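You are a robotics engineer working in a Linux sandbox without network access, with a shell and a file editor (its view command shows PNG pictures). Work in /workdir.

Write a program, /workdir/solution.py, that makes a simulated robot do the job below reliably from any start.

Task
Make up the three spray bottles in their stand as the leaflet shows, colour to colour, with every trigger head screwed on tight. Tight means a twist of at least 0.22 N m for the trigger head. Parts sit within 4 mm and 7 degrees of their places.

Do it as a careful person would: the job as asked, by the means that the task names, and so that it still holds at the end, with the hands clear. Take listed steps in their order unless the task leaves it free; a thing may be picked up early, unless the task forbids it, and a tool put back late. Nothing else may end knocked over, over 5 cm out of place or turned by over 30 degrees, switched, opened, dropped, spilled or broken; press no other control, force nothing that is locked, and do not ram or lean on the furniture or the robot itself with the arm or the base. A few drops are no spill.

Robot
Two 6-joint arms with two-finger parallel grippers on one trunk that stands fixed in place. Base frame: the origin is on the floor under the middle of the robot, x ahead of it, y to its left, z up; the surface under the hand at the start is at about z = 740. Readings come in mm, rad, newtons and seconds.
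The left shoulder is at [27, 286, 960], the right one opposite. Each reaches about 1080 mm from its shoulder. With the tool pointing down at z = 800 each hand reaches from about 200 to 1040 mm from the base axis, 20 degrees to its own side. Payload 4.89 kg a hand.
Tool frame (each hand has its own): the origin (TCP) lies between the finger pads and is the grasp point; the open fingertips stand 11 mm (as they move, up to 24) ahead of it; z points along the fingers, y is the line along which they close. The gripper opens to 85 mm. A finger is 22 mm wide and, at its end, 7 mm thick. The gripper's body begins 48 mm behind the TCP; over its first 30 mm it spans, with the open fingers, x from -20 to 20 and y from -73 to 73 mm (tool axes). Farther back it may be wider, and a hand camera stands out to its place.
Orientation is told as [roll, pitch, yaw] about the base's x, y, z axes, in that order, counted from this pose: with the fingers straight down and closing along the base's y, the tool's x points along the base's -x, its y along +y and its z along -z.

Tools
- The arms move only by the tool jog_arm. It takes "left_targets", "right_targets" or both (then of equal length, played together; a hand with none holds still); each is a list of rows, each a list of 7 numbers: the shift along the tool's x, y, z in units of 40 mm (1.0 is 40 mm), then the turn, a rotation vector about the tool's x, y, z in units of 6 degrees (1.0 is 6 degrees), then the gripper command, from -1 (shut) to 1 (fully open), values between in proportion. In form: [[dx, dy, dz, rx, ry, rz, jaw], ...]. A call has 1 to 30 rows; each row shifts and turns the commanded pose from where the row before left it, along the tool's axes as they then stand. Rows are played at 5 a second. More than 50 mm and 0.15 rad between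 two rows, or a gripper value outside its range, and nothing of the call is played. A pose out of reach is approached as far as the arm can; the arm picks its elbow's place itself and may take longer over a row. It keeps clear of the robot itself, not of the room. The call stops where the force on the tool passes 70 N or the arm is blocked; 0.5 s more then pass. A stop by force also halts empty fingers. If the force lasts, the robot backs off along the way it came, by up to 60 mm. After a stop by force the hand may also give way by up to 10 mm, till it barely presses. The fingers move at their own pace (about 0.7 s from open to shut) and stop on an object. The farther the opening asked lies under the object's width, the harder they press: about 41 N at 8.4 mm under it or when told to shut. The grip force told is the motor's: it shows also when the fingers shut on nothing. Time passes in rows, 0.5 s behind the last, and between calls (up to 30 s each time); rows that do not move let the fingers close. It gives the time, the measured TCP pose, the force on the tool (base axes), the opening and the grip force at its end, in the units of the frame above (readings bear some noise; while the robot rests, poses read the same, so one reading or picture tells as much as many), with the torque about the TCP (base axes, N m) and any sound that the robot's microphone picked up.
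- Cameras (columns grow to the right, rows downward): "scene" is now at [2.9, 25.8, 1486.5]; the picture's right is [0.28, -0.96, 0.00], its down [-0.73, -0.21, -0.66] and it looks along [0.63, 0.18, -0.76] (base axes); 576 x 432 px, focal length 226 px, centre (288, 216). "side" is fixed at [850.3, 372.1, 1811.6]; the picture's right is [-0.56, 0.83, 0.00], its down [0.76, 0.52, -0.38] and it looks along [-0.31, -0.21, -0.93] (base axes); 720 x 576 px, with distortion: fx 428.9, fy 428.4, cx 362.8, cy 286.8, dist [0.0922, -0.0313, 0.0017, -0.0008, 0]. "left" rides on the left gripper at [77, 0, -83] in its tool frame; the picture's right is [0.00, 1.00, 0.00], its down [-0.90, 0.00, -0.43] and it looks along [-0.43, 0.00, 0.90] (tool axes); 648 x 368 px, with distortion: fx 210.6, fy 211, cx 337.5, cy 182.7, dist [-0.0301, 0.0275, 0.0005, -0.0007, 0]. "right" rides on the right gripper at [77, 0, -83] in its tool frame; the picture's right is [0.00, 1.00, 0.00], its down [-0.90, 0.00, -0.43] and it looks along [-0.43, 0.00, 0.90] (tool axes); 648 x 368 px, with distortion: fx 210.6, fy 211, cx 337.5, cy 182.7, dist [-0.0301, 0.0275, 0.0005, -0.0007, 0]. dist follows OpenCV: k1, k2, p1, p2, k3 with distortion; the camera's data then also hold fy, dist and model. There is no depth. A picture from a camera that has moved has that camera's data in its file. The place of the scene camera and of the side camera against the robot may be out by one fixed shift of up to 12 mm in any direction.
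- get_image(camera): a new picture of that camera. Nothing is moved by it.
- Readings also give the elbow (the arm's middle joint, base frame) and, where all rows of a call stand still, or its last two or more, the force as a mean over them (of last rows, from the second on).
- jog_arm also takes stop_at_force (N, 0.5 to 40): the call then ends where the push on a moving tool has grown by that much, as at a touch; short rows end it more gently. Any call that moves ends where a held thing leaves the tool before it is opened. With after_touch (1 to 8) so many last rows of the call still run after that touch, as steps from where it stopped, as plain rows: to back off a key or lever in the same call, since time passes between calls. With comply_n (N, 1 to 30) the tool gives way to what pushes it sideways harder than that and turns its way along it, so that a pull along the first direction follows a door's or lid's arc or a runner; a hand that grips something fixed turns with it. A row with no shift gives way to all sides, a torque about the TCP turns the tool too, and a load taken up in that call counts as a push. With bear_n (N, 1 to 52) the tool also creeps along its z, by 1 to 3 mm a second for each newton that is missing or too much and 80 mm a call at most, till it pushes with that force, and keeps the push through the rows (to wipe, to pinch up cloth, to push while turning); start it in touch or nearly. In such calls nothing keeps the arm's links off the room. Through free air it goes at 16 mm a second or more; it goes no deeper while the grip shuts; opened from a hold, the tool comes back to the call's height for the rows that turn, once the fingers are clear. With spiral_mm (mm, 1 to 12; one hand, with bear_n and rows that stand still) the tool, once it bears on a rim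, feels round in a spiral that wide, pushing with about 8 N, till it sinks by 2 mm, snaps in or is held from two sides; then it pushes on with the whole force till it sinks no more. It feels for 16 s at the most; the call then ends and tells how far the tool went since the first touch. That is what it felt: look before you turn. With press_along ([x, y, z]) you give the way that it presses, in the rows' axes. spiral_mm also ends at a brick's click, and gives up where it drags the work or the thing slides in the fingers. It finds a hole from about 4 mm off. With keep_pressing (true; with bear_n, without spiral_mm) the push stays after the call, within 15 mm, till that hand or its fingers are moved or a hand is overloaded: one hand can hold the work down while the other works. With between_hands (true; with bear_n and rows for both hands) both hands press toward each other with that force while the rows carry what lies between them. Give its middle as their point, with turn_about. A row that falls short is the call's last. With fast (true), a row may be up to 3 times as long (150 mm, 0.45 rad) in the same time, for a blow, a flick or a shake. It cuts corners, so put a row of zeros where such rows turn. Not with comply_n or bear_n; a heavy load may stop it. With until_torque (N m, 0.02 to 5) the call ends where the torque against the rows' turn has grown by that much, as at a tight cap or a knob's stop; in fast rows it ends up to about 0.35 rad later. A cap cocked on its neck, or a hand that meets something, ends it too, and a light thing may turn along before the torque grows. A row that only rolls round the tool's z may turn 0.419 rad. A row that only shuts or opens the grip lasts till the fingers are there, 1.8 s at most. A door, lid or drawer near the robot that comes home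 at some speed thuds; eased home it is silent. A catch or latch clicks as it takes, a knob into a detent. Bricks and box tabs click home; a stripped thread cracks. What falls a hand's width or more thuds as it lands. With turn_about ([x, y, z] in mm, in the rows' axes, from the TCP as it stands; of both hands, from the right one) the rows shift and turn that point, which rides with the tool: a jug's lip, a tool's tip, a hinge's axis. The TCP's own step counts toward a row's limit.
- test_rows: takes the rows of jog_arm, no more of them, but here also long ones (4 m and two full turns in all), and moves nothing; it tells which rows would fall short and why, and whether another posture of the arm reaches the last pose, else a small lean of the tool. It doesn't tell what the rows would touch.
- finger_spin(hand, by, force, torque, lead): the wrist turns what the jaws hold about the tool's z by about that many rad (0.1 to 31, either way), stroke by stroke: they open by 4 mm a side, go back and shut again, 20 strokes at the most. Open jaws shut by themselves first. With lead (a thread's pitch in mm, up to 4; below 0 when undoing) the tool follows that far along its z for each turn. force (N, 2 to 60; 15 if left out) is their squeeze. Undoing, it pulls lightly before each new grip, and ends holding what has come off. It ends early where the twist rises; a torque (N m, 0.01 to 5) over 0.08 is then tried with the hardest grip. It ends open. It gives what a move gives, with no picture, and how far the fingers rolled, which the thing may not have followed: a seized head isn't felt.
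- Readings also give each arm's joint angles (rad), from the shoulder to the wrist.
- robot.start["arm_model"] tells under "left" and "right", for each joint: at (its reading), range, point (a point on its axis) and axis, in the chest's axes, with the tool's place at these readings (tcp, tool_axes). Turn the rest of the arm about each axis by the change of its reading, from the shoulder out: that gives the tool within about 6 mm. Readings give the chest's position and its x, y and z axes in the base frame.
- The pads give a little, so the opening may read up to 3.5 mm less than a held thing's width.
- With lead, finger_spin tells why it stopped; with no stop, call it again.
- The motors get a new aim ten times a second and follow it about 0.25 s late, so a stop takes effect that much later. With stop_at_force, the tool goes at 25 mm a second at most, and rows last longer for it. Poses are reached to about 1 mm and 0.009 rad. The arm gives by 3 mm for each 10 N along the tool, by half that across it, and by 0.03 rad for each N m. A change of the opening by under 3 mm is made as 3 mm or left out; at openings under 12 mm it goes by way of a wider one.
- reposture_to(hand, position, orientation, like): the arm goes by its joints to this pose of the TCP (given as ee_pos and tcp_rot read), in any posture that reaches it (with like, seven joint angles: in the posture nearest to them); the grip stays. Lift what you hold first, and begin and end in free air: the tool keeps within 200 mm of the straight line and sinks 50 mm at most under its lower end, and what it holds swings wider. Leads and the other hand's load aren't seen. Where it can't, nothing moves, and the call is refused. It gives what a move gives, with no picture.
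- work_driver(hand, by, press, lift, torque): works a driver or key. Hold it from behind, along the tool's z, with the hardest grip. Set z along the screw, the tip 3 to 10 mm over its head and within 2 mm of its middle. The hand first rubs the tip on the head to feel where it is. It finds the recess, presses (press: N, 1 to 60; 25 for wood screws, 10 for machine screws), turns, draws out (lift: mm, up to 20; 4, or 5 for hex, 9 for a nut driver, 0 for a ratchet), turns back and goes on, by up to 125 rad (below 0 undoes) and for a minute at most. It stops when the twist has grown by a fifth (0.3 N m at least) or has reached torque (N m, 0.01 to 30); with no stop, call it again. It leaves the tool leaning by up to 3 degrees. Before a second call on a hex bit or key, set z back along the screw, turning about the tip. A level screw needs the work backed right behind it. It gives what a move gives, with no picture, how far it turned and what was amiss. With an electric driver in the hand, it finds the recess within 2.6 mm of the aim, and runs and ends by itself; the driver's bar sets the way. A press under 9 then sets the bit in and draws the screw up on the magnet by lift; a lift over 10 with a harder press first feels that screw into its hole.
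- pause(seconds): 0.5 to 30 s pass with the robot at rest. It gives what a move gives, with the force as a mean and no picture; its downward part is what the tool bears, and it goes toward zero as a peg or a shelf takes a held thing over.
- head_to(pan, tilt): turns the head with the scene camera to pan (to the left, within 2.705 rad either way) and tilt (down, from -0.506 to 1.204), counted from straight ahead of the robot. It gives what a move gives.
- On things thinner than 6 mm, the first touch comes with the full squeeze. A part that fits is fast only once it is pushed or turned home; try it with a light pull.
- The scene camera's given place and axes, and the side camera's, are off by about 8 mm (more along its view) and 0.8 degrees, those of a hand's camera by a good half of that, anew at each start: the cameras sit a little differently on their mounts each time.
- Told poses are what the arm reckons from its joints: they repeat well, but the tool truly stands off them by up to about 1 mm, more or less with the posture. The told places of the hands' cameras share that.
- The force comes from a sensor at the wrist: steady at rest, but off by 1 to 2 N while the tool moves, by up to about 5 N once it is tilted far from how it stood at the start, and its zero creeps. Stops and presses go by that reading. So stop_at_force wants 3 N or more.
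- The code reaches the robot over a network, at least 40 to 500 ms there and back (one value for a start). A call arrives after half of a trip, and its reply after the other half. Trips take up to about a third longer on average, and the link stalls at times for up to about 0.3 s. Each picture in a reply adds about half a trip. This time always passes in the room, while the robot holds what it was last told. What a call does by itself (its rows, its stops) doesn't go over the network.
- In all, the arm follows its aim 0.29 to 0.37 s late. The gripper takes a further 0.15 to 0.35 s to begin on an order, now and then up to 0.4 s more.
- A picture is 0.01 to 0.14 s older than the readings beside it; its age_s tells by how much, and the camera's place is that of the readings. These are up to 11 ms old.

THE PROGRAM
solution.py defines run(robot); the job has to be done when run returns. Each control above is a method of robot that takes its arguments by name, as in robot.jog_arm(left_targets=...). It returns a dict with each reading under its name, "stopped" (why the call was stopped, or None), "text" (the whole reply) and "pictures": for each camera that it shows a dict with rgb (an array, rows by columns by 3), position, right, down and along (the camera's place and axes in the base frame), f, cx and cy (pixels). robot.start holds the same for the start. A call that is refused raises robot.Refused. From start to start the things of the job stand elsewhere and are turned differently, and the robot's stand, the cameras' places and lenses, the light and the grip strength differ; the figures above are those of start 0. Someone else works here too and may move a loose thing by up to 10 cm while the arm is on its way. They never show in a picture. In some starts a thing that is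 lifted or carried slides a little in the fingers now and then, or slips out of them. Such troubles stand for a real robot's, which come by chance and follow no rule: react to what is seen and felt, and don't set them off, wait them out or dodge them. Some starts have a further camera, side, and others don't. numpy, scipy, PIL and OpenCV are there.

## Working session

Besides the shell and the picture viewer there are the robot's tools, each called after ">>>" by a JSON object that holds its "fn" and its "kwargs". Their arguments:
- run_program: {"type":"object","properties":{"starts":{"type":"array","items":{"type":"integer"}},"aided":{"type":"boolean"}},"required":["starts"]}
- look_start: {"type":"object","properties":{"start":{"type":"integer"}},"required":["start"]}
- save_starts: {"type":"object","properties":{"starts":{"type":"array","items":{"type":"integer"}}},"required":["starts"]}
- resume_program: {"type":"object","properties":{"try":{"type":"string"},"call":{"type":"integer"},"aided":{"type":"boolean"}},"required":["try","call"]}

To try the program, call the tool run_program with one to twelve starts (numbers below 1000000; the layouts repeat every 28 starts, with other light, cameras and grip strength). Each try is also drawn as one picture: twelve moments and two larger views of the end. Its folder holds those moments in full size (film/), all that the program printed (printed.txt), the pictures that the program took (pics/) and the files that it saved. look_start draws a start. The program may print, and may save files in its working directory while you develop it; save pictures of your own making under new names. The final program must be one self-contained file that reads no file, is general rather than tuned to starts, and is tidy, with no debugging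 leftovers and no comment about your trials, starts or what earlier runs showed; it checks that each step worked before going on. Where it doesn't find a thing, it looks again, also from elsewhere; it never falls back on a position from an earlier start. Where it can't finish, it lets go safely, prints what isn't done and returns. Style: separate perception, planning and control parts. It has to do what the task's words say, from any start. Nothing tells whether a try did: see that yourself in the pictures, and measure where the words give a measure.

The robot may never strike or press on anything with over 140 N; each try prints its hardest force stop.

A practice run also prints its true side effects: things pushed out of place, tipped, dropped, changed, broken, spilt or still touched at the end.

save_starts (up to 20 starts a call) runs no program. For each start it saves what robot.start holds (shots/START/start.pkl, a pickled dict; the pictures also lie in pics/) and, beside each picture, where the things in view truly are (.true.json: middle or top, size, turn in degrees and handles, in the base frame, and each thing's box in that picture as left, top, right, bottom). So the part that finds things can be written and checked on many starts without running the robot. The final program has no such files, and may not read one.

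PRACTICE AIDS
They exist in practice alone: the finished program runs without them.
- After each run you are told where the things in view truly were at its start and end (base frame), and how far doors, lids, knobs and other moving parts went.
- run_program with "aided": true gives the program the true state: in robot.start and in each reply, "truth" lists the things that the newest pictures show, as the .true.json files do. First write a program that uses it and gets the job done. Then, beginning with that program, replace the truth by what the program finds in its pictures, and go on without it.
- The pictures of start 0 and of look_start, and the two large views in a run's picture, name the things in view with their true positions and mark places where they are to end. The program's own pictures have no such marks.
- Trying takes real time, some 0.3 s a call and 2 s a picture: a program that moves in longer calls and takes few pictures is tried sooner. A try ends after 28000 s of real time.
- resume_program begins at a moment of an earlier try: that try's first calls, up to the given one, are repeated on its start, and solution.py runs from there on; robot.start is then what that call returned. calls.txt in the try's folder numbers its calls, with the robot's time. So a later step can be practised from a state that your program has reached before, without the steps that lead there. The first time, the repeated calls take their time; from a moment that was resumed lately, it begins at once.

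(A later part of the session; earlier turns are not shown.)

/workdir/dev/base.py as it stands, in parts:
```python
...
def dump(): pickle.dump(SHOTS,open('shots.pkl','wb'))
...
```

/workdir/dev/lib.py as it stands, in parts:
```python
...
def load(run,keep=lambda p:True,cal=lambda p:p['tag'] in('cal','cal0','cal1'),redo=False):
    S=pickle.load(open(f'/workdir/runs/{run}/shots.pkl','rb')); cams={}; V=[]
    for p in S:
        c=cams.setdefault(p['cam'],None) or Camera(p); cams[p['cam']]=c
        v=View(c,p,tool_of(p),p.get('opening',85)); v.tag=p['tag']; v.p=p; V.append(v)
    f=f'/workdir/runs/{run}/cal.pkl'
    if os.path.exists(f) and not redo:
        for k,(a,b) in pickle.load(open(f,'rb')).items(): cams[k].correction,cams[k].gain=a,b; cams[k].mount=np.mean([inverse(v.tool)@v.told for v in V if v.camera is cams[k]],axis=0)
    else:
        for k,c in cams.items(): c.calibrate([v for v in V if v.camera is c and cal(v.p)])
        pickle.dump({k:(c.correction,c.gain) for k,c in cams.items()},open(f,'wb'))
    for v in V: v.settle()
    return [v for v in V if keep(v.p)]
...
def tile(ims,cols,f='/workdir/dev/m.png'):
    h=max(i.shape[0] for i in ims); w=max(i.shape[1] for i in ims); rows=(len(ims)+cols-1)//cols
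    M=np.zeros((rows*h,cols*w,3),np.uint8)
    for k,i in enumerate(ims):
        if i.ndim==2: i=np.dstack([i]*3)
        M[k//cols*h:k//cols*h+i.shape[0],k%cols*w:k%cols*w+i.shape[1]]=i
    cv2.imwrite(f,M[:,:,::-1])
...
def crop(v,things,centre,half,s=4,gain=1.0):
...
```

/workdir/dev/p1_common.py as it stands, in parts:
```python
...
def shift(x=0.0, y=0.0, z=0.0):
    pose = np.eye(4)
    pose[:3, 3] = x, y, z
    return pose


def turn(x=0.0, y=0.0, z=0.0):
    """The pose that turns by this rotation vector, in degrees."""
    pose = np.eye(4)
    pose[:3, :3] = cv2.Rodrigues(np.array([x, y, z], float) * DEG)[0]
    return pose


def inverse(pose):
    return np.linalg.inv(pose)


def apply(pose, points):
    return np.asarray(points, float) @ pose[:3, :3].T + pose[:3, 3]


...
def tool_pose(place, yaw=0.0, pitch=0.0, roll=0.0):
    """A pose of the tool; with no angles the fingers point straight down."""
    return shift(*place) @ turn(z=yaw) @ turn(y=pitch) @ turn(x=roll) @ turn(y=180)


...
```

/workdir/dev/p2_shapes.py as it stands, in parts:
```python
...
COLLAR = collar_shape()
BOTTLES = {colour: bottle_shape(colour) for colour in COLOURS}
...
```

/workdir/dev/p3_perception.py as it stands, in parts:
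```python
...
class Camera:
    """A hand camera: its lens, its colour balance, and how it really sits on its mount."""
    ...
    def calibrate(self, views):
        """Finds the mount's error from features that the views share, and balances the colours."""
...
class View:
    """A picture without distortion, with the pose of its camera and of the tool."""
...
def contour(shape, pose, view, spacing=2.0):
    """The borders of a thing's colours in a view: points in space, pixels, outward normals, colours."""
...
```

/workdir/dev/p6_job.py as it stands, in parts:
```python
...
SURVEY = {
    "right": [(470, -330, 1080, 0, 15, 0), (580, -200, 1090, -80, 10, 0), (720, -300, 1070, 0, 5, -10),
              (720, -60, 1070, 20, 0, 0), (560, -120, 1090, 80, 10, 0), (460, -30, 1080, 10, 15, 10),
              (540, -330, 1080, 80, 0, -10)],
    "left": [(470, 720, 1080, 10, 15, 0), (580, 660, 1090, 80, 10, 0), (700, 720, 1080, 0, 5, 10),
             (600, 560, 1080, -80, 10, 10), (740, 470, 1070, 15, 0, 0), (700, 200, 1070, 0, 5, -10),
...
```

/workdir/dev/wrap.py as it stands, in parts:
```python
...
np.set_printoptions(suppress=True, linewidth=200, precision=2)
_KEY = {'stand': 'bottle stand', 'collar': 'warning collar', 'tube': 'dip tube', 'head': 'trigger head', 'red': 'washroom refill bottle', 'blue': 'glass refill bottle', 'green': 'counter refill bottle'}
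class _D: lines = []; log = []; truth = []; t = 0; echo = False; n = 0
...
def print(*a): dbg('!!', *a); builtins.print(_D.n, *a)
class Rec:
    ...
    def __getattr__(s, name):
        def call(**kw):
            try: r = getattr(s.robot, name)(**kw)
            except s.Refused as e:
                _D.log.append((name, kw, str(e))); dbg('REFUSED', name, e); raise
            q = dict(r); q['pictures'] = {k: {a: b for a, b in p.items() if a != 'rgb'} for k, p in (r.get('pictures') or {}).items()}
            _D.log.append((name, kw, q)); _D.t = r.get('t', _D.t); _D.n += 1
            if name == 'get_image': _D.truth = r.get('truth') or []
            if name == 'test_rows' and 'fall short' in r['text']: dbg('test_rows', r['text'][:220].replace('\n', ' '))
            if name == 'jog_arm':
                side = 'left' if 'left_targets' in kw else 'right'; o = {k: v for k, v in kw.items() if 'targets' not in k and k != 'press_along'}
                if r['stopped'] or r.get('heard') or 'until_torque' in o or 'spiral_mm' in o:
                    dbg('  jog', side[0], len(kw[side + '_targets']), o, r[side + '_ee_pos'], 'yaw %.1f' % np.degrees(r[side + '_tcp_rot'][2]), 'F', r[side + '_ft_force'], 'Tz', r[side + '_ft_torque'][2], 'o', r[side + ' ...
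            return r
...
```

```bash
cd /workdir; head -120 runs/013_start0/dbg.txt | cut -c1-210
```

```text
106 101 take_in missing [] 35321
113 138 marks ['red', 'blue', 'green'] 1.5
120 145 marks ['red', 'blue', 'green'] 4.9
120 145 stand {'red': -115.0, 'blue': 0.0, 'green': 115.0} [604.  225.8 763.4] y-91 t0 err [-0.  -1.2  0.4] (y-91 t0)
127 152 close red bottle True 0.71 [535.4 554.5 832.2] y91 t0 err [ 0.4 -0.5 -1.8] (y-90 t0)
127 152 PICK red bottle left g0 L0 cost 0.2 -> stand 
131 161  still True 0.73 0.73 [535.2 554.6 833. ] y90 t0 err [ 0.2 -0.4 -1. ] (y-90 t0)
134 166  still True 0.68 0.70 [535.1 554.7 833.8] y91 t0 err [ 0.1 -0.3 -0.2] (y-90 t0)
137 171  still True 0.69 0.68 [535.1 554.8 834.6] y92 t0 err [ 0.1 -0.2  0.6] (y-90 t0)
144 179  held 0.35 0.63 (13 fits) ('d', array([ 2.7, -1.1, -3.6]), array([-0.7, -1.6,  6.3]), '[605.8 345.3 883.1] y95 t2 err [-1.2  3.3 -3.9] (y-92 t1)')
144 179  seat stand True 0.78 [604.4 226.5 763.4] y-91 t0 err [ 0.4 -0.5  0.4] (y-91 t0)
146 184  put o 24.7 rel target [ 1.3  0.2 -3.3]
149 187  still True 0.71 0.74 [604.8 342.4 838.8] y92 t1 err [-1.2  0.4 -0.2] (y-94 t0)
157 197 close blue bottle True 0.80 [796.6 571.5 826.4] y161 t1 err [0.6 0.5 0.4] (y160 t0)
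157 197 PICK blue bottle left g0 L0 cost 0.3 -> stand 
162 209  still True 0.52 0.72 [796.5 571.3 826.3] y161 t1 err [0.5 0.3 0.3] (y160 t0)
165 214  still True 0.61 0.67 [796.5 571.  826.3] y161 t1 err [ 0.5 -0.   0.3] (y160 t0)
168 219  still True 0.63 0.63 [796.4 570.7 826.2] y160 t1 err [ 0.4 -0.3  0.2] (y160 t0)
175 229  held 0.44 0.60 (13 fits) ('d', array([-2.3,  2.2, -5.3]), array([ 0. , -1.4, -6.8]), '[600.9 223.7 882.1] y82 t1 err [-3.1 -4.3 -4.9] (y89 t1)')
175 229  seat stand True 0.60 [603.7 226.2 763.4] y-91 t0 err [-0.3 -0.8  0.4] (y-91 t0)
177 235  put o 24.0 rel target [ 0.4  0.4 -2.6]
180 237  still True 0.62 0.63 [602.6 225.6 836.7] y89 t1 err [-1.4 -2.4 -2.3] (y93 t0)
190 253 close green bottle True 0.75 [446.7 249.7 826.3] y85 t1 err [ 0.7 -1.3  0.3] (y86 t0)
190 253 PICK green bottle right g0 L0 cost 0.1 -> stand 
194 258  still True 0.69 0.70 [446.6 249.8 826.2] y86 t0 err [ 0.6 -1.2  0.2] (y86 t0)
197 264  still True 0.58 0.64 [446.6 249.7 826.1] y87 t0 err [ 0.6 -1.3  0.1] (y86 t0)
200 268  still True 0.60 0.60 [446.7 249.7 826.1] y88 t0 err [ 0.7 -1.3  0.1] (y86 t0)
207 276  held 0.30 0.50 (13 fits) ('d', array([ 2.8,  1.4, -1.8]), array([-0.1,  0.6,  9.2]), '[601.2 114.2 885.1] y98 t1 err [-0.8  1.2 -1.9] (y88 t1)')
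207 276  seat stand True 0.54 [603.7 225.8 763.3] y-91 t0 err [-0.3 -1.2  0.3] (y-91 t0)
209 282  put o 24.7 rel target [ 0.2 -0.2 -1.6]
212 285  still True 0.55 0.66 [601.5 113.5 835.6] y88 t1 err [-0.5  1.5 -3.4] (y87 t0)
213 285 test_rows right hand would fall short: row 11, 12 (row 11: the arm would meet the other arm; short by 34.0 mm and 0.052 rad; no clear posture reaches the last pose from here; it does with the tool turne
214 285 test_rows right hand would fall short: row 10, 11 (row 10: the arm would meet the other arm; short by 4.0 mm and 0.017 rad; no clear posture reaches the last pose from here; it does with the tool turned
215 285 test_rows right hand would fall short: row 15 (row 15: the arm would meet the other arm; short by 16.0 mm and 0.07 rad; another posture of the arm reaches the last pose)
223 309 close collar True 0.62 [356.5 351.7 749. ] y-0 t4 err [ 1.5 -1.3  4. ] (y157 t0)
223 309 PICK collar right g0 L0 cost 0.2 -> blue bottle 
227 317  still True 0.54 0.63 [355.1 352.7 745.8] y7 t1 err [ 0.1 -0.3  0.8] (y157 t0)
230 323  still True 0.61 0.63 [355.  352.9 745.7] y10 t1 err [ 0.  -0.1  0.7] (y157 t0)
233 328  still True 0.56 0.61 [354.9 353.  745.5] y15 t1 err [-0.1 -0.   0.5] (y157 t0)
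240 337  held 0.36 0.46 (13 fits) ('d', array([-2.3, -3.6,  1.5]), array([  0.1, -11.9,  -0.2]), '[599.8 223.4 941.6] y-31 t13 err [-4.2 -2.6  1.6] (y116 t0)')
240 337  seat blue bottle True 0.49 [603.9 227.2 836.4] y92 t1 err [-0.1 -0.8 -2.6] (y93 t0)
242 341   jog r 14 {'stop_at_force': 6.0} [605.4, 228.2, 946.2] yaw 32.0 F [-0.5, -0.6, 0.9] Tz 0.05 o 42.0 stopped in row 7 (right hand): the force on the tool changed by as much as was asked; the commanded po
243 358   jog r 3 {'bear_n': 6, 'spiral_mm': 4} [604.5, 228.9, 945.4] yaw 32.0 F [-0.5, -0.9, 6.4] Tz 0.03 o 40.3  
244 359   jog r 14 {'stop_at_force': 6.0} [604.8, 229.1, 945.5] yaw 32.0 F [0.2, -0.8, 3.0] Tz 0.02 o 40.3 stopped in row 2 (right hand): the force on the tool changed by as much as was asked; the commanded pos
250 363  held 0.00 0.21 (13 fits) ('d', array([4. , 7.1, 2.8]), array([  0.2, -13.9,  -0.8]), '[611.3 232.4 943.1] y-29 t15 err [2.3 1.4 8.1] (y121 t43)')
250 363  seat blue bottle True 0.47 [603.9 226.2 836.5] y94 t1 err [-0.1 -0.8 -2.5] (y93 t0)
252 366   jog r 14 {'stop_at_force': 6.0} [595.2, 220.3, 944.2] yaw 35.1 F [-0.7, -0.7, 2.2] Tz 0.02 o 33.6 stopped in row 4 (right hand): the held thing left the tool; the commanded pose is now the measured on
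254 368 FIND collar [595. 220. 974.]
262 374 take_in missing ['collar'] 37034
269 380 take_in missing ['collar'] 38612
276 384 take_in missing ['collar'] 40626
287 401 take_in missing ['collar'] 42573
295 409 take_in missing ['collar'] 44589
302 416 take_in missing ['collar'] 47503
312 432 take_in missing ['collar'] 51249
313 432 test_rows right hand would fall short: row 14 (row 14: the arm would meet the other arm; short by 37.0 mm and 0.035 rad; another posture of the arm reaches the last pose)
314 432 test_rows right hand would fall short: row 14, 15 (row 14: the arm would meet the other arm; short by 35.0 mm and 0.0 rad; no clear posture reaches the last pose from here; it does with the tool turned 
315 432 test_rows right hand would fall short: row 14, 15 (row 14: the arm would meet the other arm; short by 26.0 mm and 0.035 rad; no clear posture reaches the last pose from here; it does with the tool turne
316 432 test_rows right hand would fall short: row 14 (row 14: the arm would meet the other arm; short by 23.0 mm and 0.052 rad; another posture of the arm reaches the last pose)
325 448 take_in missing ['collar'] 51736
333 456 take_in missing ['collar'] 51775
341 464 take_in missing [] 52784
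341 464 !! collar: it slipped out of the fingers; trying again
348 499 close collar True 0.79 [428.6 620.5 755.1] y-0 t8 err [0.6 0.5 4.1] (y154 t15)
348 499 PICK collar left g0 L0 cost 0.3 -> blue bottle 
352 506  still True 0.62 0.75 [428.6 620.3 754. ] y1 t11 err [0.6 0.3 3. ] (y154 t15)
355 511  still True 0.53 0.69 [428.5 620.1 753. ] y-3 t13 err [0.5 0.1 2. ] (y154 t15)
358 516  still True 0.52 0.65 [428.4 620.  752.7] y-5 t14 err [0.4 0.  1.7] (y154 t15)
365 526  held 0.45 0.47 (13 fits) ('d', array([-0.2,  0.4, -0.4]), array([-0.2,  0. , -0. ]), '[604.2 226.9 940.5] y-56 t1 err [ 0.2 -1.1  1.5] (y100 t4)')
365 526  seat blue bottle True 0.36 [602.8 225.9 837.8] y90 t1 err [-1.2 -2.1 -1.2] (y93 t0)
367 531   jog l 14 {'stop_at_force': 6.0} [603.7, 225.6, 932.8] yaw -119.9 F [1.0, 0.4, 2.1] Tz 0.0 o 41.5 stopped in row 9 (left hand): the force on the tool changed by as much as was asked; the commanded pose
368 548   jog l 3 {'bear_n': 6, 'spiral_mm': 4} [603.3, 227.8, 932.2] yaw -121.8 F [-0.2, -1.0, 8.8] Tz -0.02 o 41.5  
369 549   jog l 8 {'stop_at_force': 6.0} [603.9, 228.0, 932.9] yaw -121.8 F [-0.1, 0.2, 1.3] Tz -0.01 o 41.5 stopped in row 2 (left hand): the force on the tool changed by as much as was asked; the commanded po
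375 553  held 0.47 0.51 (13 fits) ('d', array([-0. ,  0.1, -0.2]), array([-0.2, -0.2, -0. ]), '[603.7 227.2 941.9] y-60 t0 err [-0.3 -0.8  1.9] (y97 t3)')
375 553  seat blue bottle True 0.45 [603.3 226.4 838.9] y89 t1 err [-0.7 -1.6 -0.1] (y92 t0)
377 557   jog l 14 {'stop_at_force': 6.0} [603.7, 226.1, 933.1] yaw -121.3 F [0.1, -0.1, 1.5] Tz 0.0 o 41.5 stopped in row 9 (left hand): the force on the tool changed by as much as was asked; the commanded pos
378 574   jog l 3 {'bear_n': 6, 'spiral_mm': 4} [600.1, 228.1, 932.6] yaw -122.4 F [1.4, -1.2, 7.3] Tz -0.03 o 41.5  
379 576   jog l 8 {'stop_at_force': 6.0} [599.9, 227.9, 932.0] yaw -122.4 F [1.0, 0.0, 3.2] Tz -0.01 o 41.5 stopped in row 3 (left hand): the force on the tool changed by as much as was asked; the commanded pos
385 580  held 0.47 0.53 (13 fits) ('d', array([-0.1, -0.1, -0.2]), array([-0.2, -0.5, -0. ]), '[603.5 227.5 943. ] y-61 t0 err [-0.5 -0.5  2. ] (y97 t3)')
385 580  seat blue bottle True 0.48 [603.8 226.8 839.7] y89 t0 err [-0.2 -1.2  0.7] (y92 t0)
387 584   jog l 14 {'stop_at_force': 6.0} [604.7, 226.6, 932.9] yaw -120.8 F [0.3, 0.2, 1.0] Tz 0.0 o 41.5 stopped in row 9 (left hand): the force on the tool changed by as much as was asked; the commanded pose
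388 601   jog l 3 {'bear_n': 6, 'spiral_mm': 4} [606.4, 223.2, 933.3] yaw -120.8 F [0.1, 1.5, 4.4] Tz 0.02 o 41.3  
389 602   jog l 8 {'stop_at_force': 6.0} [606.4, 223.2, 933.3] yaw -120.8 F [-0.1, 0.6, 1.1] Tz 0.01 o 41.3 stopped in row 2 (left hand): the force on the tool changed by as much as was asked; the commanded pos
390 603 !! collar: it doesn't go in; trying again
393 608  held 0.45 0.55 (13 fits) ('d', array([-3. ,  5.2,  6.6]), array([-0. , -5.4, -0.4]), '[426.6 626.4 785.9] y-6 t9 err [-2.4  7.4  6.9] (y153 t14)')
395 612   jog l 14 {'stop_at_force': 6.0} [429.8, 619.6, 775.8] yaw -63.4 F [0.4, -0.1, -0.5] Tz -0.04 o 41.3 stopped in row 9 (left hand): the force on the tool changed by as much as was asked; the commanded p
395 612  put o 41.3 rel target [-0.2  0.5  7.9]
405 652 close collar True 0.83 [368.6 232.7 748.9] y-5 t6 err [-0.4 -1.3  3.9] (y-174 t0)
405 652 PICK collar left g0 L0 cost 0.2 -> blue bottle 
409 658  still True 0.56 0.77 [368.6 232.7 747.1] y-4 t2 err [-0.4 -1.3  2.1] (y-174 t0)
412 664  still True 0.56 0.72 [368.5 232.7 746.6] y-6 t1 err [-0.5 -1.3  1.6] (y-174 t0)
415 669  still True 0.63 0.69 [368.5 232.9 746.5] y-7 t0 err [-0.5 -1.1  1.5] (y-174 t0)
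422 677  held 0.59 0.59 (13 fits) ('d', array([-0.1,  0.2, -0.1]), array([-0. , -0.3,  0. ]), '[603.1 227.  944.3] y-1 t0 err [-0.9 -1.   1.3] (y-168 t0)')
422 677  seat blue bottle True 0.53 [604.3 226.6 840.1] y90 t0 err [ 0.3 -0.4  1.1] (y93 t0)
424 682   jog l 14 {'stop_at_force': 6.0} [605.2, 226.5, 930.8] yaw -150.5 F [0.3, 0.3, 1.2] Tz 0.01 o 41.5 stopped in row 9 (left hand): the force on the tool changed by as much as was asked; the commanded pos
425 699   jog l 3 {'bear_n': 6, 'spiral_mm': 4} [604.9, 225.8, 931.1] yaw -151.7 F [0.4, -1.2, 4.8] Tz 0.01 o 41.5  
426 700   jog l 7 {'stop_at_force': 6.0} [604.9, 225.9, 931.1] yaw -151.2 F [0.3, -0.3, 0.6] Tz 0.0 o 41.5 stopped in row 2 (left hand): the force on the tool changed by as much as was asked; the commanded pose
432 704  held 0.60 0.60 (13 fits) ('d', array([ 0.1,  0. , -0.1]), array([ 0. ,  0.1, -0. ]), '[604.9 227.1 944.3] y-0 t0 err [-0.1 -0.9  1.3] (y-167 t1)')
432 704  seat blue bottle True 0.54 [604.6 226.6 840.3] y90 t0 err [ 0.6 -0.4  1.3] (y92 t0)
434 708   jog l 14 {'stop_at_force': 6.0} [604.9, 226.2, 931.4] yaw -149.7 F [0.3, 1.0, 1.6] Tz 0.01 o 41.5 stopped in row 9 (left hand): the force on the tool changed by as much as was asked; the commanded pos
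435 725   jog l 3 {'bear_n': 6, 'spiral_mm': 4} [603.3, 223.2, 931.4] yaw -151.2 F [1.8, 2.0, 4.2] Tz -0.01 o 41.3  
436 726   jog l 7 {'stop_at_force': 6.0} [602.8, 223.3, 931.4] yaw -151.2 F [1.1, 0.6, 1.9] Tz -0.01 o 41.3 stopped in row 3 (left hand): the force on the tool changed by as much as was asked; the commanded pos
442 730  held 0.60 ('d', array([ 0.1,  0. , -0.1]), array([-0. , -0.1,  0. ]), '[605.6 226.6 944.5] y0 t0 err [-0.4 -1.4  1.5] (y-166 t0)')
442 730  seat blue bottle True 0.54 [604.6 225.7 839.9] y90 t0 err [ 0.6 -1.3  0.9] (y94 t0)
444 734   jog l 14 {'stop_at_force': 6.0} [604.7, 225.7, 931.2] yaw -149.8 F [0.8, 0.3, 1.5] Tz 0.0 o 41.3 stopped in row 9 (left hand): the force on the tool changed by as much as was asked; the commanded pose
445 752   jog l 3 {'bear_n': 6, 'spiral_mm': 4} [608.2, 226.1, 931.6] yaw -150.5 F [-1.1, 1.6, 5.9] Tz 0.0 o 41.3  
446 753   jog l 7 {'stop_at_force': 6.0} [608.2, 226.3, 931.7] yaw -150.5 F [-0.2, 1.1, 1.8] Tz 0.01 o 41.3 stopped in row 2 (left hand): the force on the tool changed by as much as was asked; the commanded pos
447 754 !! collar: it doesn't go in; trying again
451 759  held 0.60 ('d', array([ 0.1,  0. , -0.1]), array([ 0. ,  0.3, -0. ]), '[368.3 231.9 774.1] y-7 t1 err [-0.7 -1.1  1.1] (y-173 t1)')
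453 763   jog l 13 {'stop_at_force': 6.0} [368.8, 232.8, 766.7] yaw -156.7 F [0.7, 0.3, -0.1] Tz 0.01 o 41.3 stopped in row 13 (left hand): the force on the tool changed by as much as was asked; the commanded p
453 763  put o 41.3 rel target [0.5 0.3 0.2]
463 803 close collar True 0.71 [431.4 612.2 758. ] y-14 t26 err [0.4 0.2 4. ] (y156 t23)
463 803 PICK collar left g0 L0 cost 0.3 -> blue bottle 
467 809  still True 0.44 0.67 [430.9 612.  754.7] y-12 t23 err [-0.1 -0.   0.7] (y156 t23)
470 814  still True 0.55 0.63 [431.  612.  754.6] y-7 t23 err [ 0.  -0.   0.6] (y156 t23)
473 819  still True 0.52 0.60 [431.2 612.1 754.8] y-2 t23 err [0.2 0.1 0.8] (y156 t23)
480 831  held 0.57 0.57 (13 fits) ('d', array([ 0.1, -0.2,  0.2]), array([-0.1,  0. ,  0. ]), '[605.7 224.6 945. ] y-90 t0 err [-0.3 -1.4  1. ] (y71 t1)')
480 831  seat blue bottle True 0.53 [604.9 226.2 840. ] y90 t0 err [ 0.9 -0.8  1. ] (y93 t0)
482 836   jog l 14 {'stop_at_force': 6.0} [606.2, 226.0, 931.0] yaw -149.2 F [0.6, 1.1, 1.4] Tz 0.01 o 42.0 stopped in row 9 (left hand): the force on the tool changed by as much as was asked; the commanded pos
483 853   jog l 3 {'bear_n': 6, 'spiral_mm': 4} [606.2, 225.5, 931.1] yaw -150.0 F [-0.6, 0.8, 7.2] Tz 0.0 o 41.5  
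```

```bash
cd /workdir/dev; sed -n 120,400p ../runs/013_start0/dbg.txt | grep -E 'close|FIND' | cut -c1-150 | head -12; cat > rp.py <<'E'
from lib import *
class Log:
    def __init__(s,run):
        s.dir=glob.glob(f'/workdir/runs/{run}*')[0]; s.log=pickle.load(open(s.dir+'/log.pkl','rb')); s.start=s.log[0][2]
        s.calls=[e for e in s.log[1:] if not isinstance(e[2],str)]
        files=sorted((f for f in glob.glob(s.dir+'/pics/*.png') if not os.path.basename(f).startswith('000_')),key=lambda f:int(os.path.basename(f).split('_')[0]))
        s.pics=[n+1 for n,e in enumerate(s.calls) if e[0]=='get_image']; s.files=dict(zip(s.pics,files)); assert len(files)==len(s.pics),(len(files),len(s.pics))
        s.cams={k:Camera(s.start['pictures'][k]) for k in ('left','right')}; f=s.dir+'/cal.pkl'
        if os.path.exists(f):
            for k,x in pickle.load(open(f,'rb')).items(): s.cams[k].correction,s.cams[k].gain,s.cams[k].mount=x
        else:
            for k,c in s.cams.items():
                N=[n for n in s.pics if s.calls[n-1][1]['camera']==k][:3*len(SURVEY[k])]; c.calibrate([s.view(n) for i,n in enumerate(N) if i%3<2])
            pickle.dump({k:(c.correction,c.gain,c.mount) for k,c in s.cams.items()},open(f,'wb'))
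    def view(s,n):
        n=max(k for k in s.pics if k<=n); name,kw,r=s.calls[n-1]; side=kw['camera']; p=dict(r['pictures'][side]); p['rgb']=cv2.imread(s.files[n])[:,:,::-1].copy()
        q=next(e[2] for e in s.calls[n-1::-1] if side+'_ee_pos' in e[2])
        v=View(s.cams[side],p,tool_pose(q[side+'_ee_pos'],*np.degrees(q[side+'_tcp_rot'])[::-1]),q[side+'_opening']); v.truth=r.get('truth') or []; v.n=n; return v
    def views(s,a,b): return [s.view(n) for n in s.pics if a<=n<=b]
KEY = {'stand': 'bottle stand', 'collar': 'warning collar', 'tube': 'dip tube', 'head': 'trigger head', 'red': 'washroom refill bottle', 'blue': 'glass refill bottle', 'green': 'counter refill bottle'}
def true_pose(v,key,shape,near=None):
    T=[t for t in v.truth if t['name']==KEY[key]]; t=min(T,key=lambda t:np.linalg.norm(np.subtract(t['centre'],v.tool[:3,3] if near is None else near)))
    return shift(*t['centre'])@turn(z=t['yaw'])@shift(*-shape.middle)
def full(v,things=(),s=1.0,gain=1.0):
    im=cv2.resize((np.clip(v.rgb*gain*.8,0,1)**.8*255).astype(np.uint8),None,fx=s,fy=s,interpolation=cv2.INTER_CUBIC)
    for shape,pose in things:
        c=contour(shape,pose,v,spacing=5/s)
        if c is not None:
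            for q in (c[1]+.5)*s-.5: cv2.circle(im,tuple((q*16).astype(int)),12,(255,0,255),-1,cv2.LINE_AA,4)
    return im
E
cat > t.py <<'E'
from rp import *
L=Log('013'); ims=[]
for n,key,sh in [(144,'red',BOTTLES['red']),(175,'blue',BOTTLES['blue']),(207,'green',BOTTLES['green']),(240,'collar',COLLAR),(422,'collar',COLLAR),(365,'collar',COLLAR)]:
    v=L.view(n); P=true_pose(v,key,sh); ims.append(crop(v,[(sh,P)],apply(v.tool,(0,0,25)),75,3)); print(n,(inverse(v.tool)@P)[:3,3])
tile(ims,3)
E
python t.py
```

```text
521 958 close collar True 0.70 [430.9 611.  759. ] y2 t27 err [ 0.9 -0.   5. ] (y164 t24)
554 1038 FIND collar [598. 228. 970.]
643 1169 close collar True 0.84 [368.4 231.7 748.5] y-7 t6 err [-0.6 -1.3  3.5] (y-173 t0)
674 1243 close collar False 0.14 0.33 (18 fits) [795.6 727.2 810.6] y35 t85 err [189.6 386.2 -88.4] (y-171 t0)
674 1243 FIND collar [796. 727. 811.]
704 1279 close collar True 0.08 0.66 (13 fits) [761.7 956.1 771.9] y17 t89 err [ 155.7  615.1 -127.1] (y-171 t0)
712 1303 close collar False 0.10 0.32 (20 fits) [833.1 753.7 782.1] y31 t100 err [ 227.1  412.7 -116.9] (y-171 t0)
712 1303 FIND collar [833. 754. 782.]
727 1326 close collar False 0.19 0.43 (15 fits) [807.3 756.7 760.5] y103 t109 err [ 201.3  415.7 -138.5] (y-171 t0)
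727 1326 FIND collar [807. 757. 761.]
749 1359 close collar False 0.33 0.33 (16 fits) [761.7 956.1 771.9] y17 t89 err [ 155.7  615.1 -127.1] (y-171 t0)
749 1359 FIND collar [762. 956. 772.]
144 [ -0.54  -0.48 166.39]
175 [  0.18  -1.2  167.04]
207 [ -0.45  -0.08 166.56]
240 [-0.73  0.36 19.63]
422 [ 1.26 -0.68 21.04]
365 [ 1.39 -0.61 21.53]
```

View /workdir/dev/m.png

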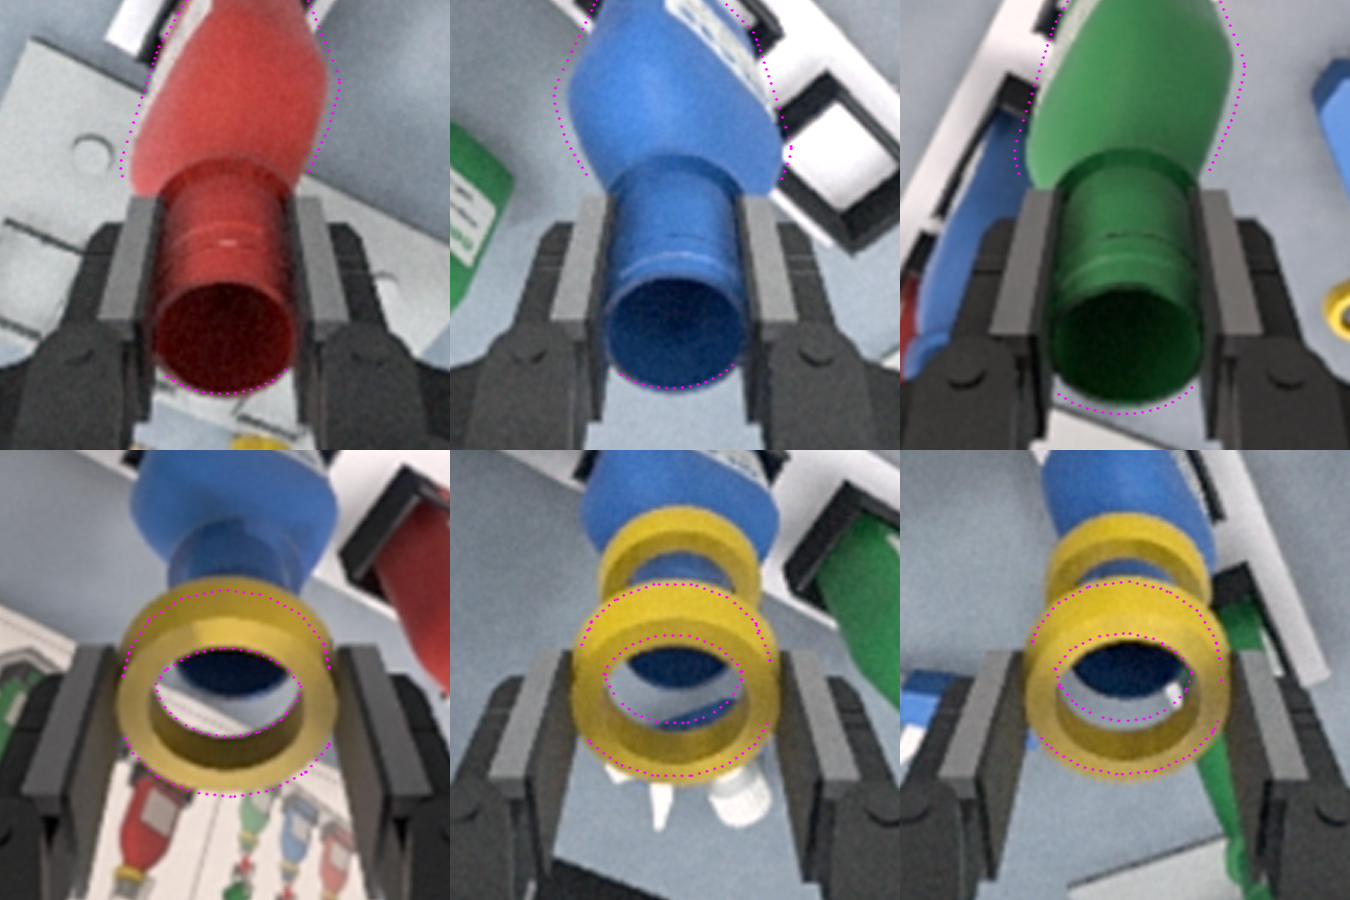

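```bash
cd /workdir/dev && wc -l p*.py wrap.py rp.py lib.py && cat p1_common.py p2_shapes.py
```

```text
   87 p1_common.py
  127 p2_shapes.py
  558 p3_perception.py
  380 p4_planning.py
   93 p5_control.py
  365 p6_job.py
   37 pl.py
   73 wrap.py
   30 rp.py
   52 lib.py
 1802 total
"""Makes up three spray bottles in their stand: bottles, collars, dip tubes, trigger heads.

Parts of this file: geometry and part shapes, perception, planning, control, the job.
Lengths are in mm; a pose is a 4 x 4 matrix in the robot's base frame.
"""
import dataclasses
import functools
import itertools

import cv2
import numpy as np
from scipy import ndimage
from scipy.optimize import least_squares, linear_sum_assignment
from scipy.spatial import ConvexHull, cKDTree
from scipy.spatial.transform import Rotation

# ======================================================================================
# Geometry
# ======================================================================================

TABLE = 740.0
TABLE_EDGE = 185.0
UP = np.array([0.0, 0.0, 1.0])
DEG = np.pi / 180


def shift(x=0.0, y=0.0, z=0.0):
    pose = np.eye(4)
    pose[:3, 3] = x, y, z
    return pose


def turn(x=0.0, y=0.0, z=0.0):
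    """The pose that turns by this rotation vector, in degrees."""
    pose = np.eye(4)
    pose[:3, :3] = cv2.Rodrigues(np.array([x, y, z], float) * DEG)[0]
    return pose


def inverse(pose):
    return np.linalg.inv(pose)


def apply(pose, points):
    return np.asarray(points, float) @ pose[:3, :3].T + pose[:3, 3]


def unit(vectors):
    return vectors / np.maximum(np.linalg.norm(vectors, axis=-1, keepdims=True), 1e-12)


def wrap(degrees, period=360.0):
    return (degrees + period / 2) % period - period / 2


def yaw_of(pose):
    return np.arctan2(pose[1, 0] - pose[0, 1], pose[0, 0] + pose[1, 1]) / DEG


def tilt_of(pose):
    return np.arccos(np.clip(pose[2, 2], -1, 1)) / DEG


def rotation_between(a, b):
    """The rotation vector from pose a to pose b, in degrees about the axes of a."""
    return Rotation.from_matrix(a[:3, :3].T @ b[:3, :3]).as_rotvec() / DEG


def gap(a, b):
    """How far apart two poses are, in mm and in degrees."""
    return np.linalg.norm(a[:3, 3] - b[:3, 3]), np.linalg.norm(rotation_between(a, b))


def blend(a, b, share):
    place = a[:3, 3] + share * (b[:3, 3] - a[:3, 3])
    return shift(*(place - a[:3, 3])) @ a @ turn(*(share * rotation_between(a, b)))


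def tool_pose(place, yaw=0.0, pitch=0.0, roll=0.0):
    """A pose of the tool; with no angles the fingers point straight down."""
    return shift(*place) @ turn(z=yaw) @ turn(y=pitch) @ turn(x=roll) @ turn(y=180)


def fingertip(opening):
    """How far the fingertips stand ahead of the TCP: they swing on links as they close."""
    return np.sqrt(57.15 ** 2 - (opening / 2 - 5.5) ** 2) - 32.6



# ======================================================================================
# Shapes of the parts and of the gripper, as sets of convex pieces
# ======================================================================================

COLOURS = ("red", "blue", "green")


def outline(half_x, half_y, corner, z):
    """Points round a rectangle with round corners."""
    angles = (np.arange(32) + 0.5) * np.pi / 16
    flat = np.c_[np.cos(angles), np.sin(angles)]
    return np.c_[np.sign(flat) * [half_x - corner, half_y - corner] + corner * flat, np.full(32, z)]


def lathe(*sections):
    """A round piece from (radius, height) pairs."""
    return np.vstack([outline(radius, radius, radius, z) for radius, z in sections])


def block(xs, ys, zs):
    return np.array(list(itertools.product(xs, ys, zs)), float)


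def slab(half_width, *profile):
    """A flat piece from the (y, z) points of its side."""
    return np.array([(x, y, z) for x in (-half_width, half_width) for y, z in profile], float)


class Shape:
    """A rigid thing: convex pieces, each with a colour. Its front looks along its -y."""

    def __init__(self, *pieces):
        self.colours = np.array([colour for colour, _ in pieces])
        self.pieces = [points for _, points in pieces]
        self.vertices = np.vstack(self.pieces)
        self.starts = np.cumsum([0] + [len(points) for points in self.pieces])
        self.middles = np.array([points.mean(0) for points in self.pieces])
        self.middle = (self.vertices.min(0) + self.vertices.max(0)) / 2
        self.radius = np.linalg.norm(self.vertices - self.middle, axis=1).max()

    def planes(self):
        return [np.unique(ConvexHull(points).equations.round(5), axis=0) for points in self.pieces]

    def distances(self, points):
        """How far each point lies outside each piece; below zero inside."""
        return np.stack([(points @ planes[:, :3].T + planes[:, 3]).max(1) for planes in self.planes], 1)

    def lattice(self, step, border=0.0):
        low, high = self.vertices.min(0) - border, self.vertices.max(0) + border
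        axes = [np.linspace(a, b, int((b - a) / step) + 2) for a, b in zip(low, high)]
        return np.stack(np.meshgrid(*axes), -1).reshape(-1, 3)

    @functools.cache
    def skin(self, step):
        """Points on the surface, about a step apart."""
        found = []
        for points in self.pieces:
            for a, b, c in points[ConvexHull(points).simplices]:
                count = int(max(np.linalg.norm([a - b, b - c, c - a], axis=1)) / step * 2) + 1
                u, v = np.triu_indices(count + 1)
                found.append(a + np.outer(u, b - a) / count + np.outer(count - v, c - a) / count)
        found = thinned(np.vstack(found), step)
        return found[self.distances(found).min(1) > -0.5]


def thinned(points, step):
    """One of the points from each cube of this size."""
    return points[np.unique(np.round(points[:, :3] / step), axis=0, return_index=True)[1]]


def bottle_shape(colour):
    body = [outline(28.6, 17.6, 11.7, 0), outline(32.4, 21.3, 11.7, 3.2), outline(32.4, 21.3, 11.7, 93.6),
            outline(28.8, 19.1, 13, 108), outline(20, 16.8, 15, 120), lathe((15.2, 130))]
    return Shape((colour, np.vstack(body)), (colour, lathe((15.2, 130), (13.3, 138))),
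                 (colour, lathe((17.5, 138), (17.5, 140.6))), (colour, lathe((13.3, 140.6), (13.3, 172))))


def head_shape(colour):
    core = slab(12.3, (-48.7, 66.7), (18.4, 66.7), (32.8, 48.9), (27.9, 40.1), (-16.9, 40.1), (-48.7, 47.4))
    faces = slab(13.8, (-47.2, 65.2), (17.7, 65.2), (31, 48.8), (27, 41.6), (-16.7, 41.6), (-47.2, 48.6))
    trigger = slab(6, (-42, 46), (-32, 43.5), (-38.7, 25.8), (-55.3, 6.6), (-57.5, 8), (-49.7, 27))
    return Shape((colour, np.vstack([core, faces])), ("white", lathe((17.5, 0), (17.5, 22), (11, 29))),
                 ("white", lathe((11, 29), (11, 40))), ("white", block((-7, 7), (-63.6, -48.7), (49.4, 64.7))),
                 ("white", trigger))


def collar_shape():
    outer, inner = lathe((20.2, 0))[::2], lathe((14.8, 0))[::2]
    arcs = [np.vstack([outer[[i - 1, i]], inner[[i - 1, i]]]) for i in range(16)]
    return Shape(*[("yellow", np.vstack([arc - 5.3 * UP, arc + 5.3 * UP])) for arc in arcs])


def stand_shape():
    long, short = (slab(length, (inner, 13), (inner + 4.4, 13), (inner + 4.4, 45.4), (inner, 42.5))
                   for length, inner in ((38.2, 23.3), (27.5, 34.0)))
    walls = [apply(shift(x) @ turn(z=yaw), wall) for x in POCKETS
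             for wall, yaw in ((long, 0), (short, 90), (long, 180), (short, 270))]
    return Shape(("", block((-165, 165), (-45, 45), (0, 13))), *[("black", wall) for wall in walls])


POCKETS = (-115.0, 0.0, 115.0)
SEAT_HEIGHTS = {"bottle": 13.0, "collar": 146.0, "tube": 13.3, "head": 159.7}
THREAD_PITCH = 3.0
STAND = stand_shape()
COLLAR = collar_shape()
BOTTLES = {colour: bottle_shape(colour) for colour in COLOURS}
HEADS = {colour: head_shape(colour) for colour in COLOURS}
TUBE = Shape(("white", lathe((2.8, 0), (2.8, 143))), ("white", lathe((2.8, 143), (9.5, 151), (9.5, 159.5))),
             ("white", lathe((13, 159.5), (13, 161.3))), ("white", lathe((4.8, 161.3), (4.8, 174))))
TUBE_TOP = Shape(*[("white", piece) for piece in TUBE.pieces[2:]])


@functools.cache
def gripper_shape(opening):
    """The fingers, their links and the palm, in the tool's frame."""
    half, tip = opening / 2, fingertip(opening)
    pad = block((-11, 11), (half, half + 7), (tip - 37, tip))
    back = slab(7.5, (half + 7, tip - 2), (half + 13, tip - 6), (half + 14, tip - 45), (half + 2, tip - 45))
    knuckle = slab(13, (half + 1, tip - 38), (half + 15, tip - 36), (half + 31, tip - 46), (half + 31, tip - 54),
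                   (half + 1, tip - 50))
    inner = slab(19.5, (half + 1, tip - 42), (half + 10, tip - 38), (half + 14, tip - 48), (19, -88), (7, -82))
    outer = slab(13, (half + 31, tip - 46), (half + 20, tip - 46), (30, -92), (72, -84))
    sides = [piece * (1, side, 1) for piece in (pad, back, knuckle, inner, outer) for side in (1, -1)]
    return Shape(*[("black", piece) for piece in sides + [block((-26, 26), (-30, 30), (-95, -72))]])
```

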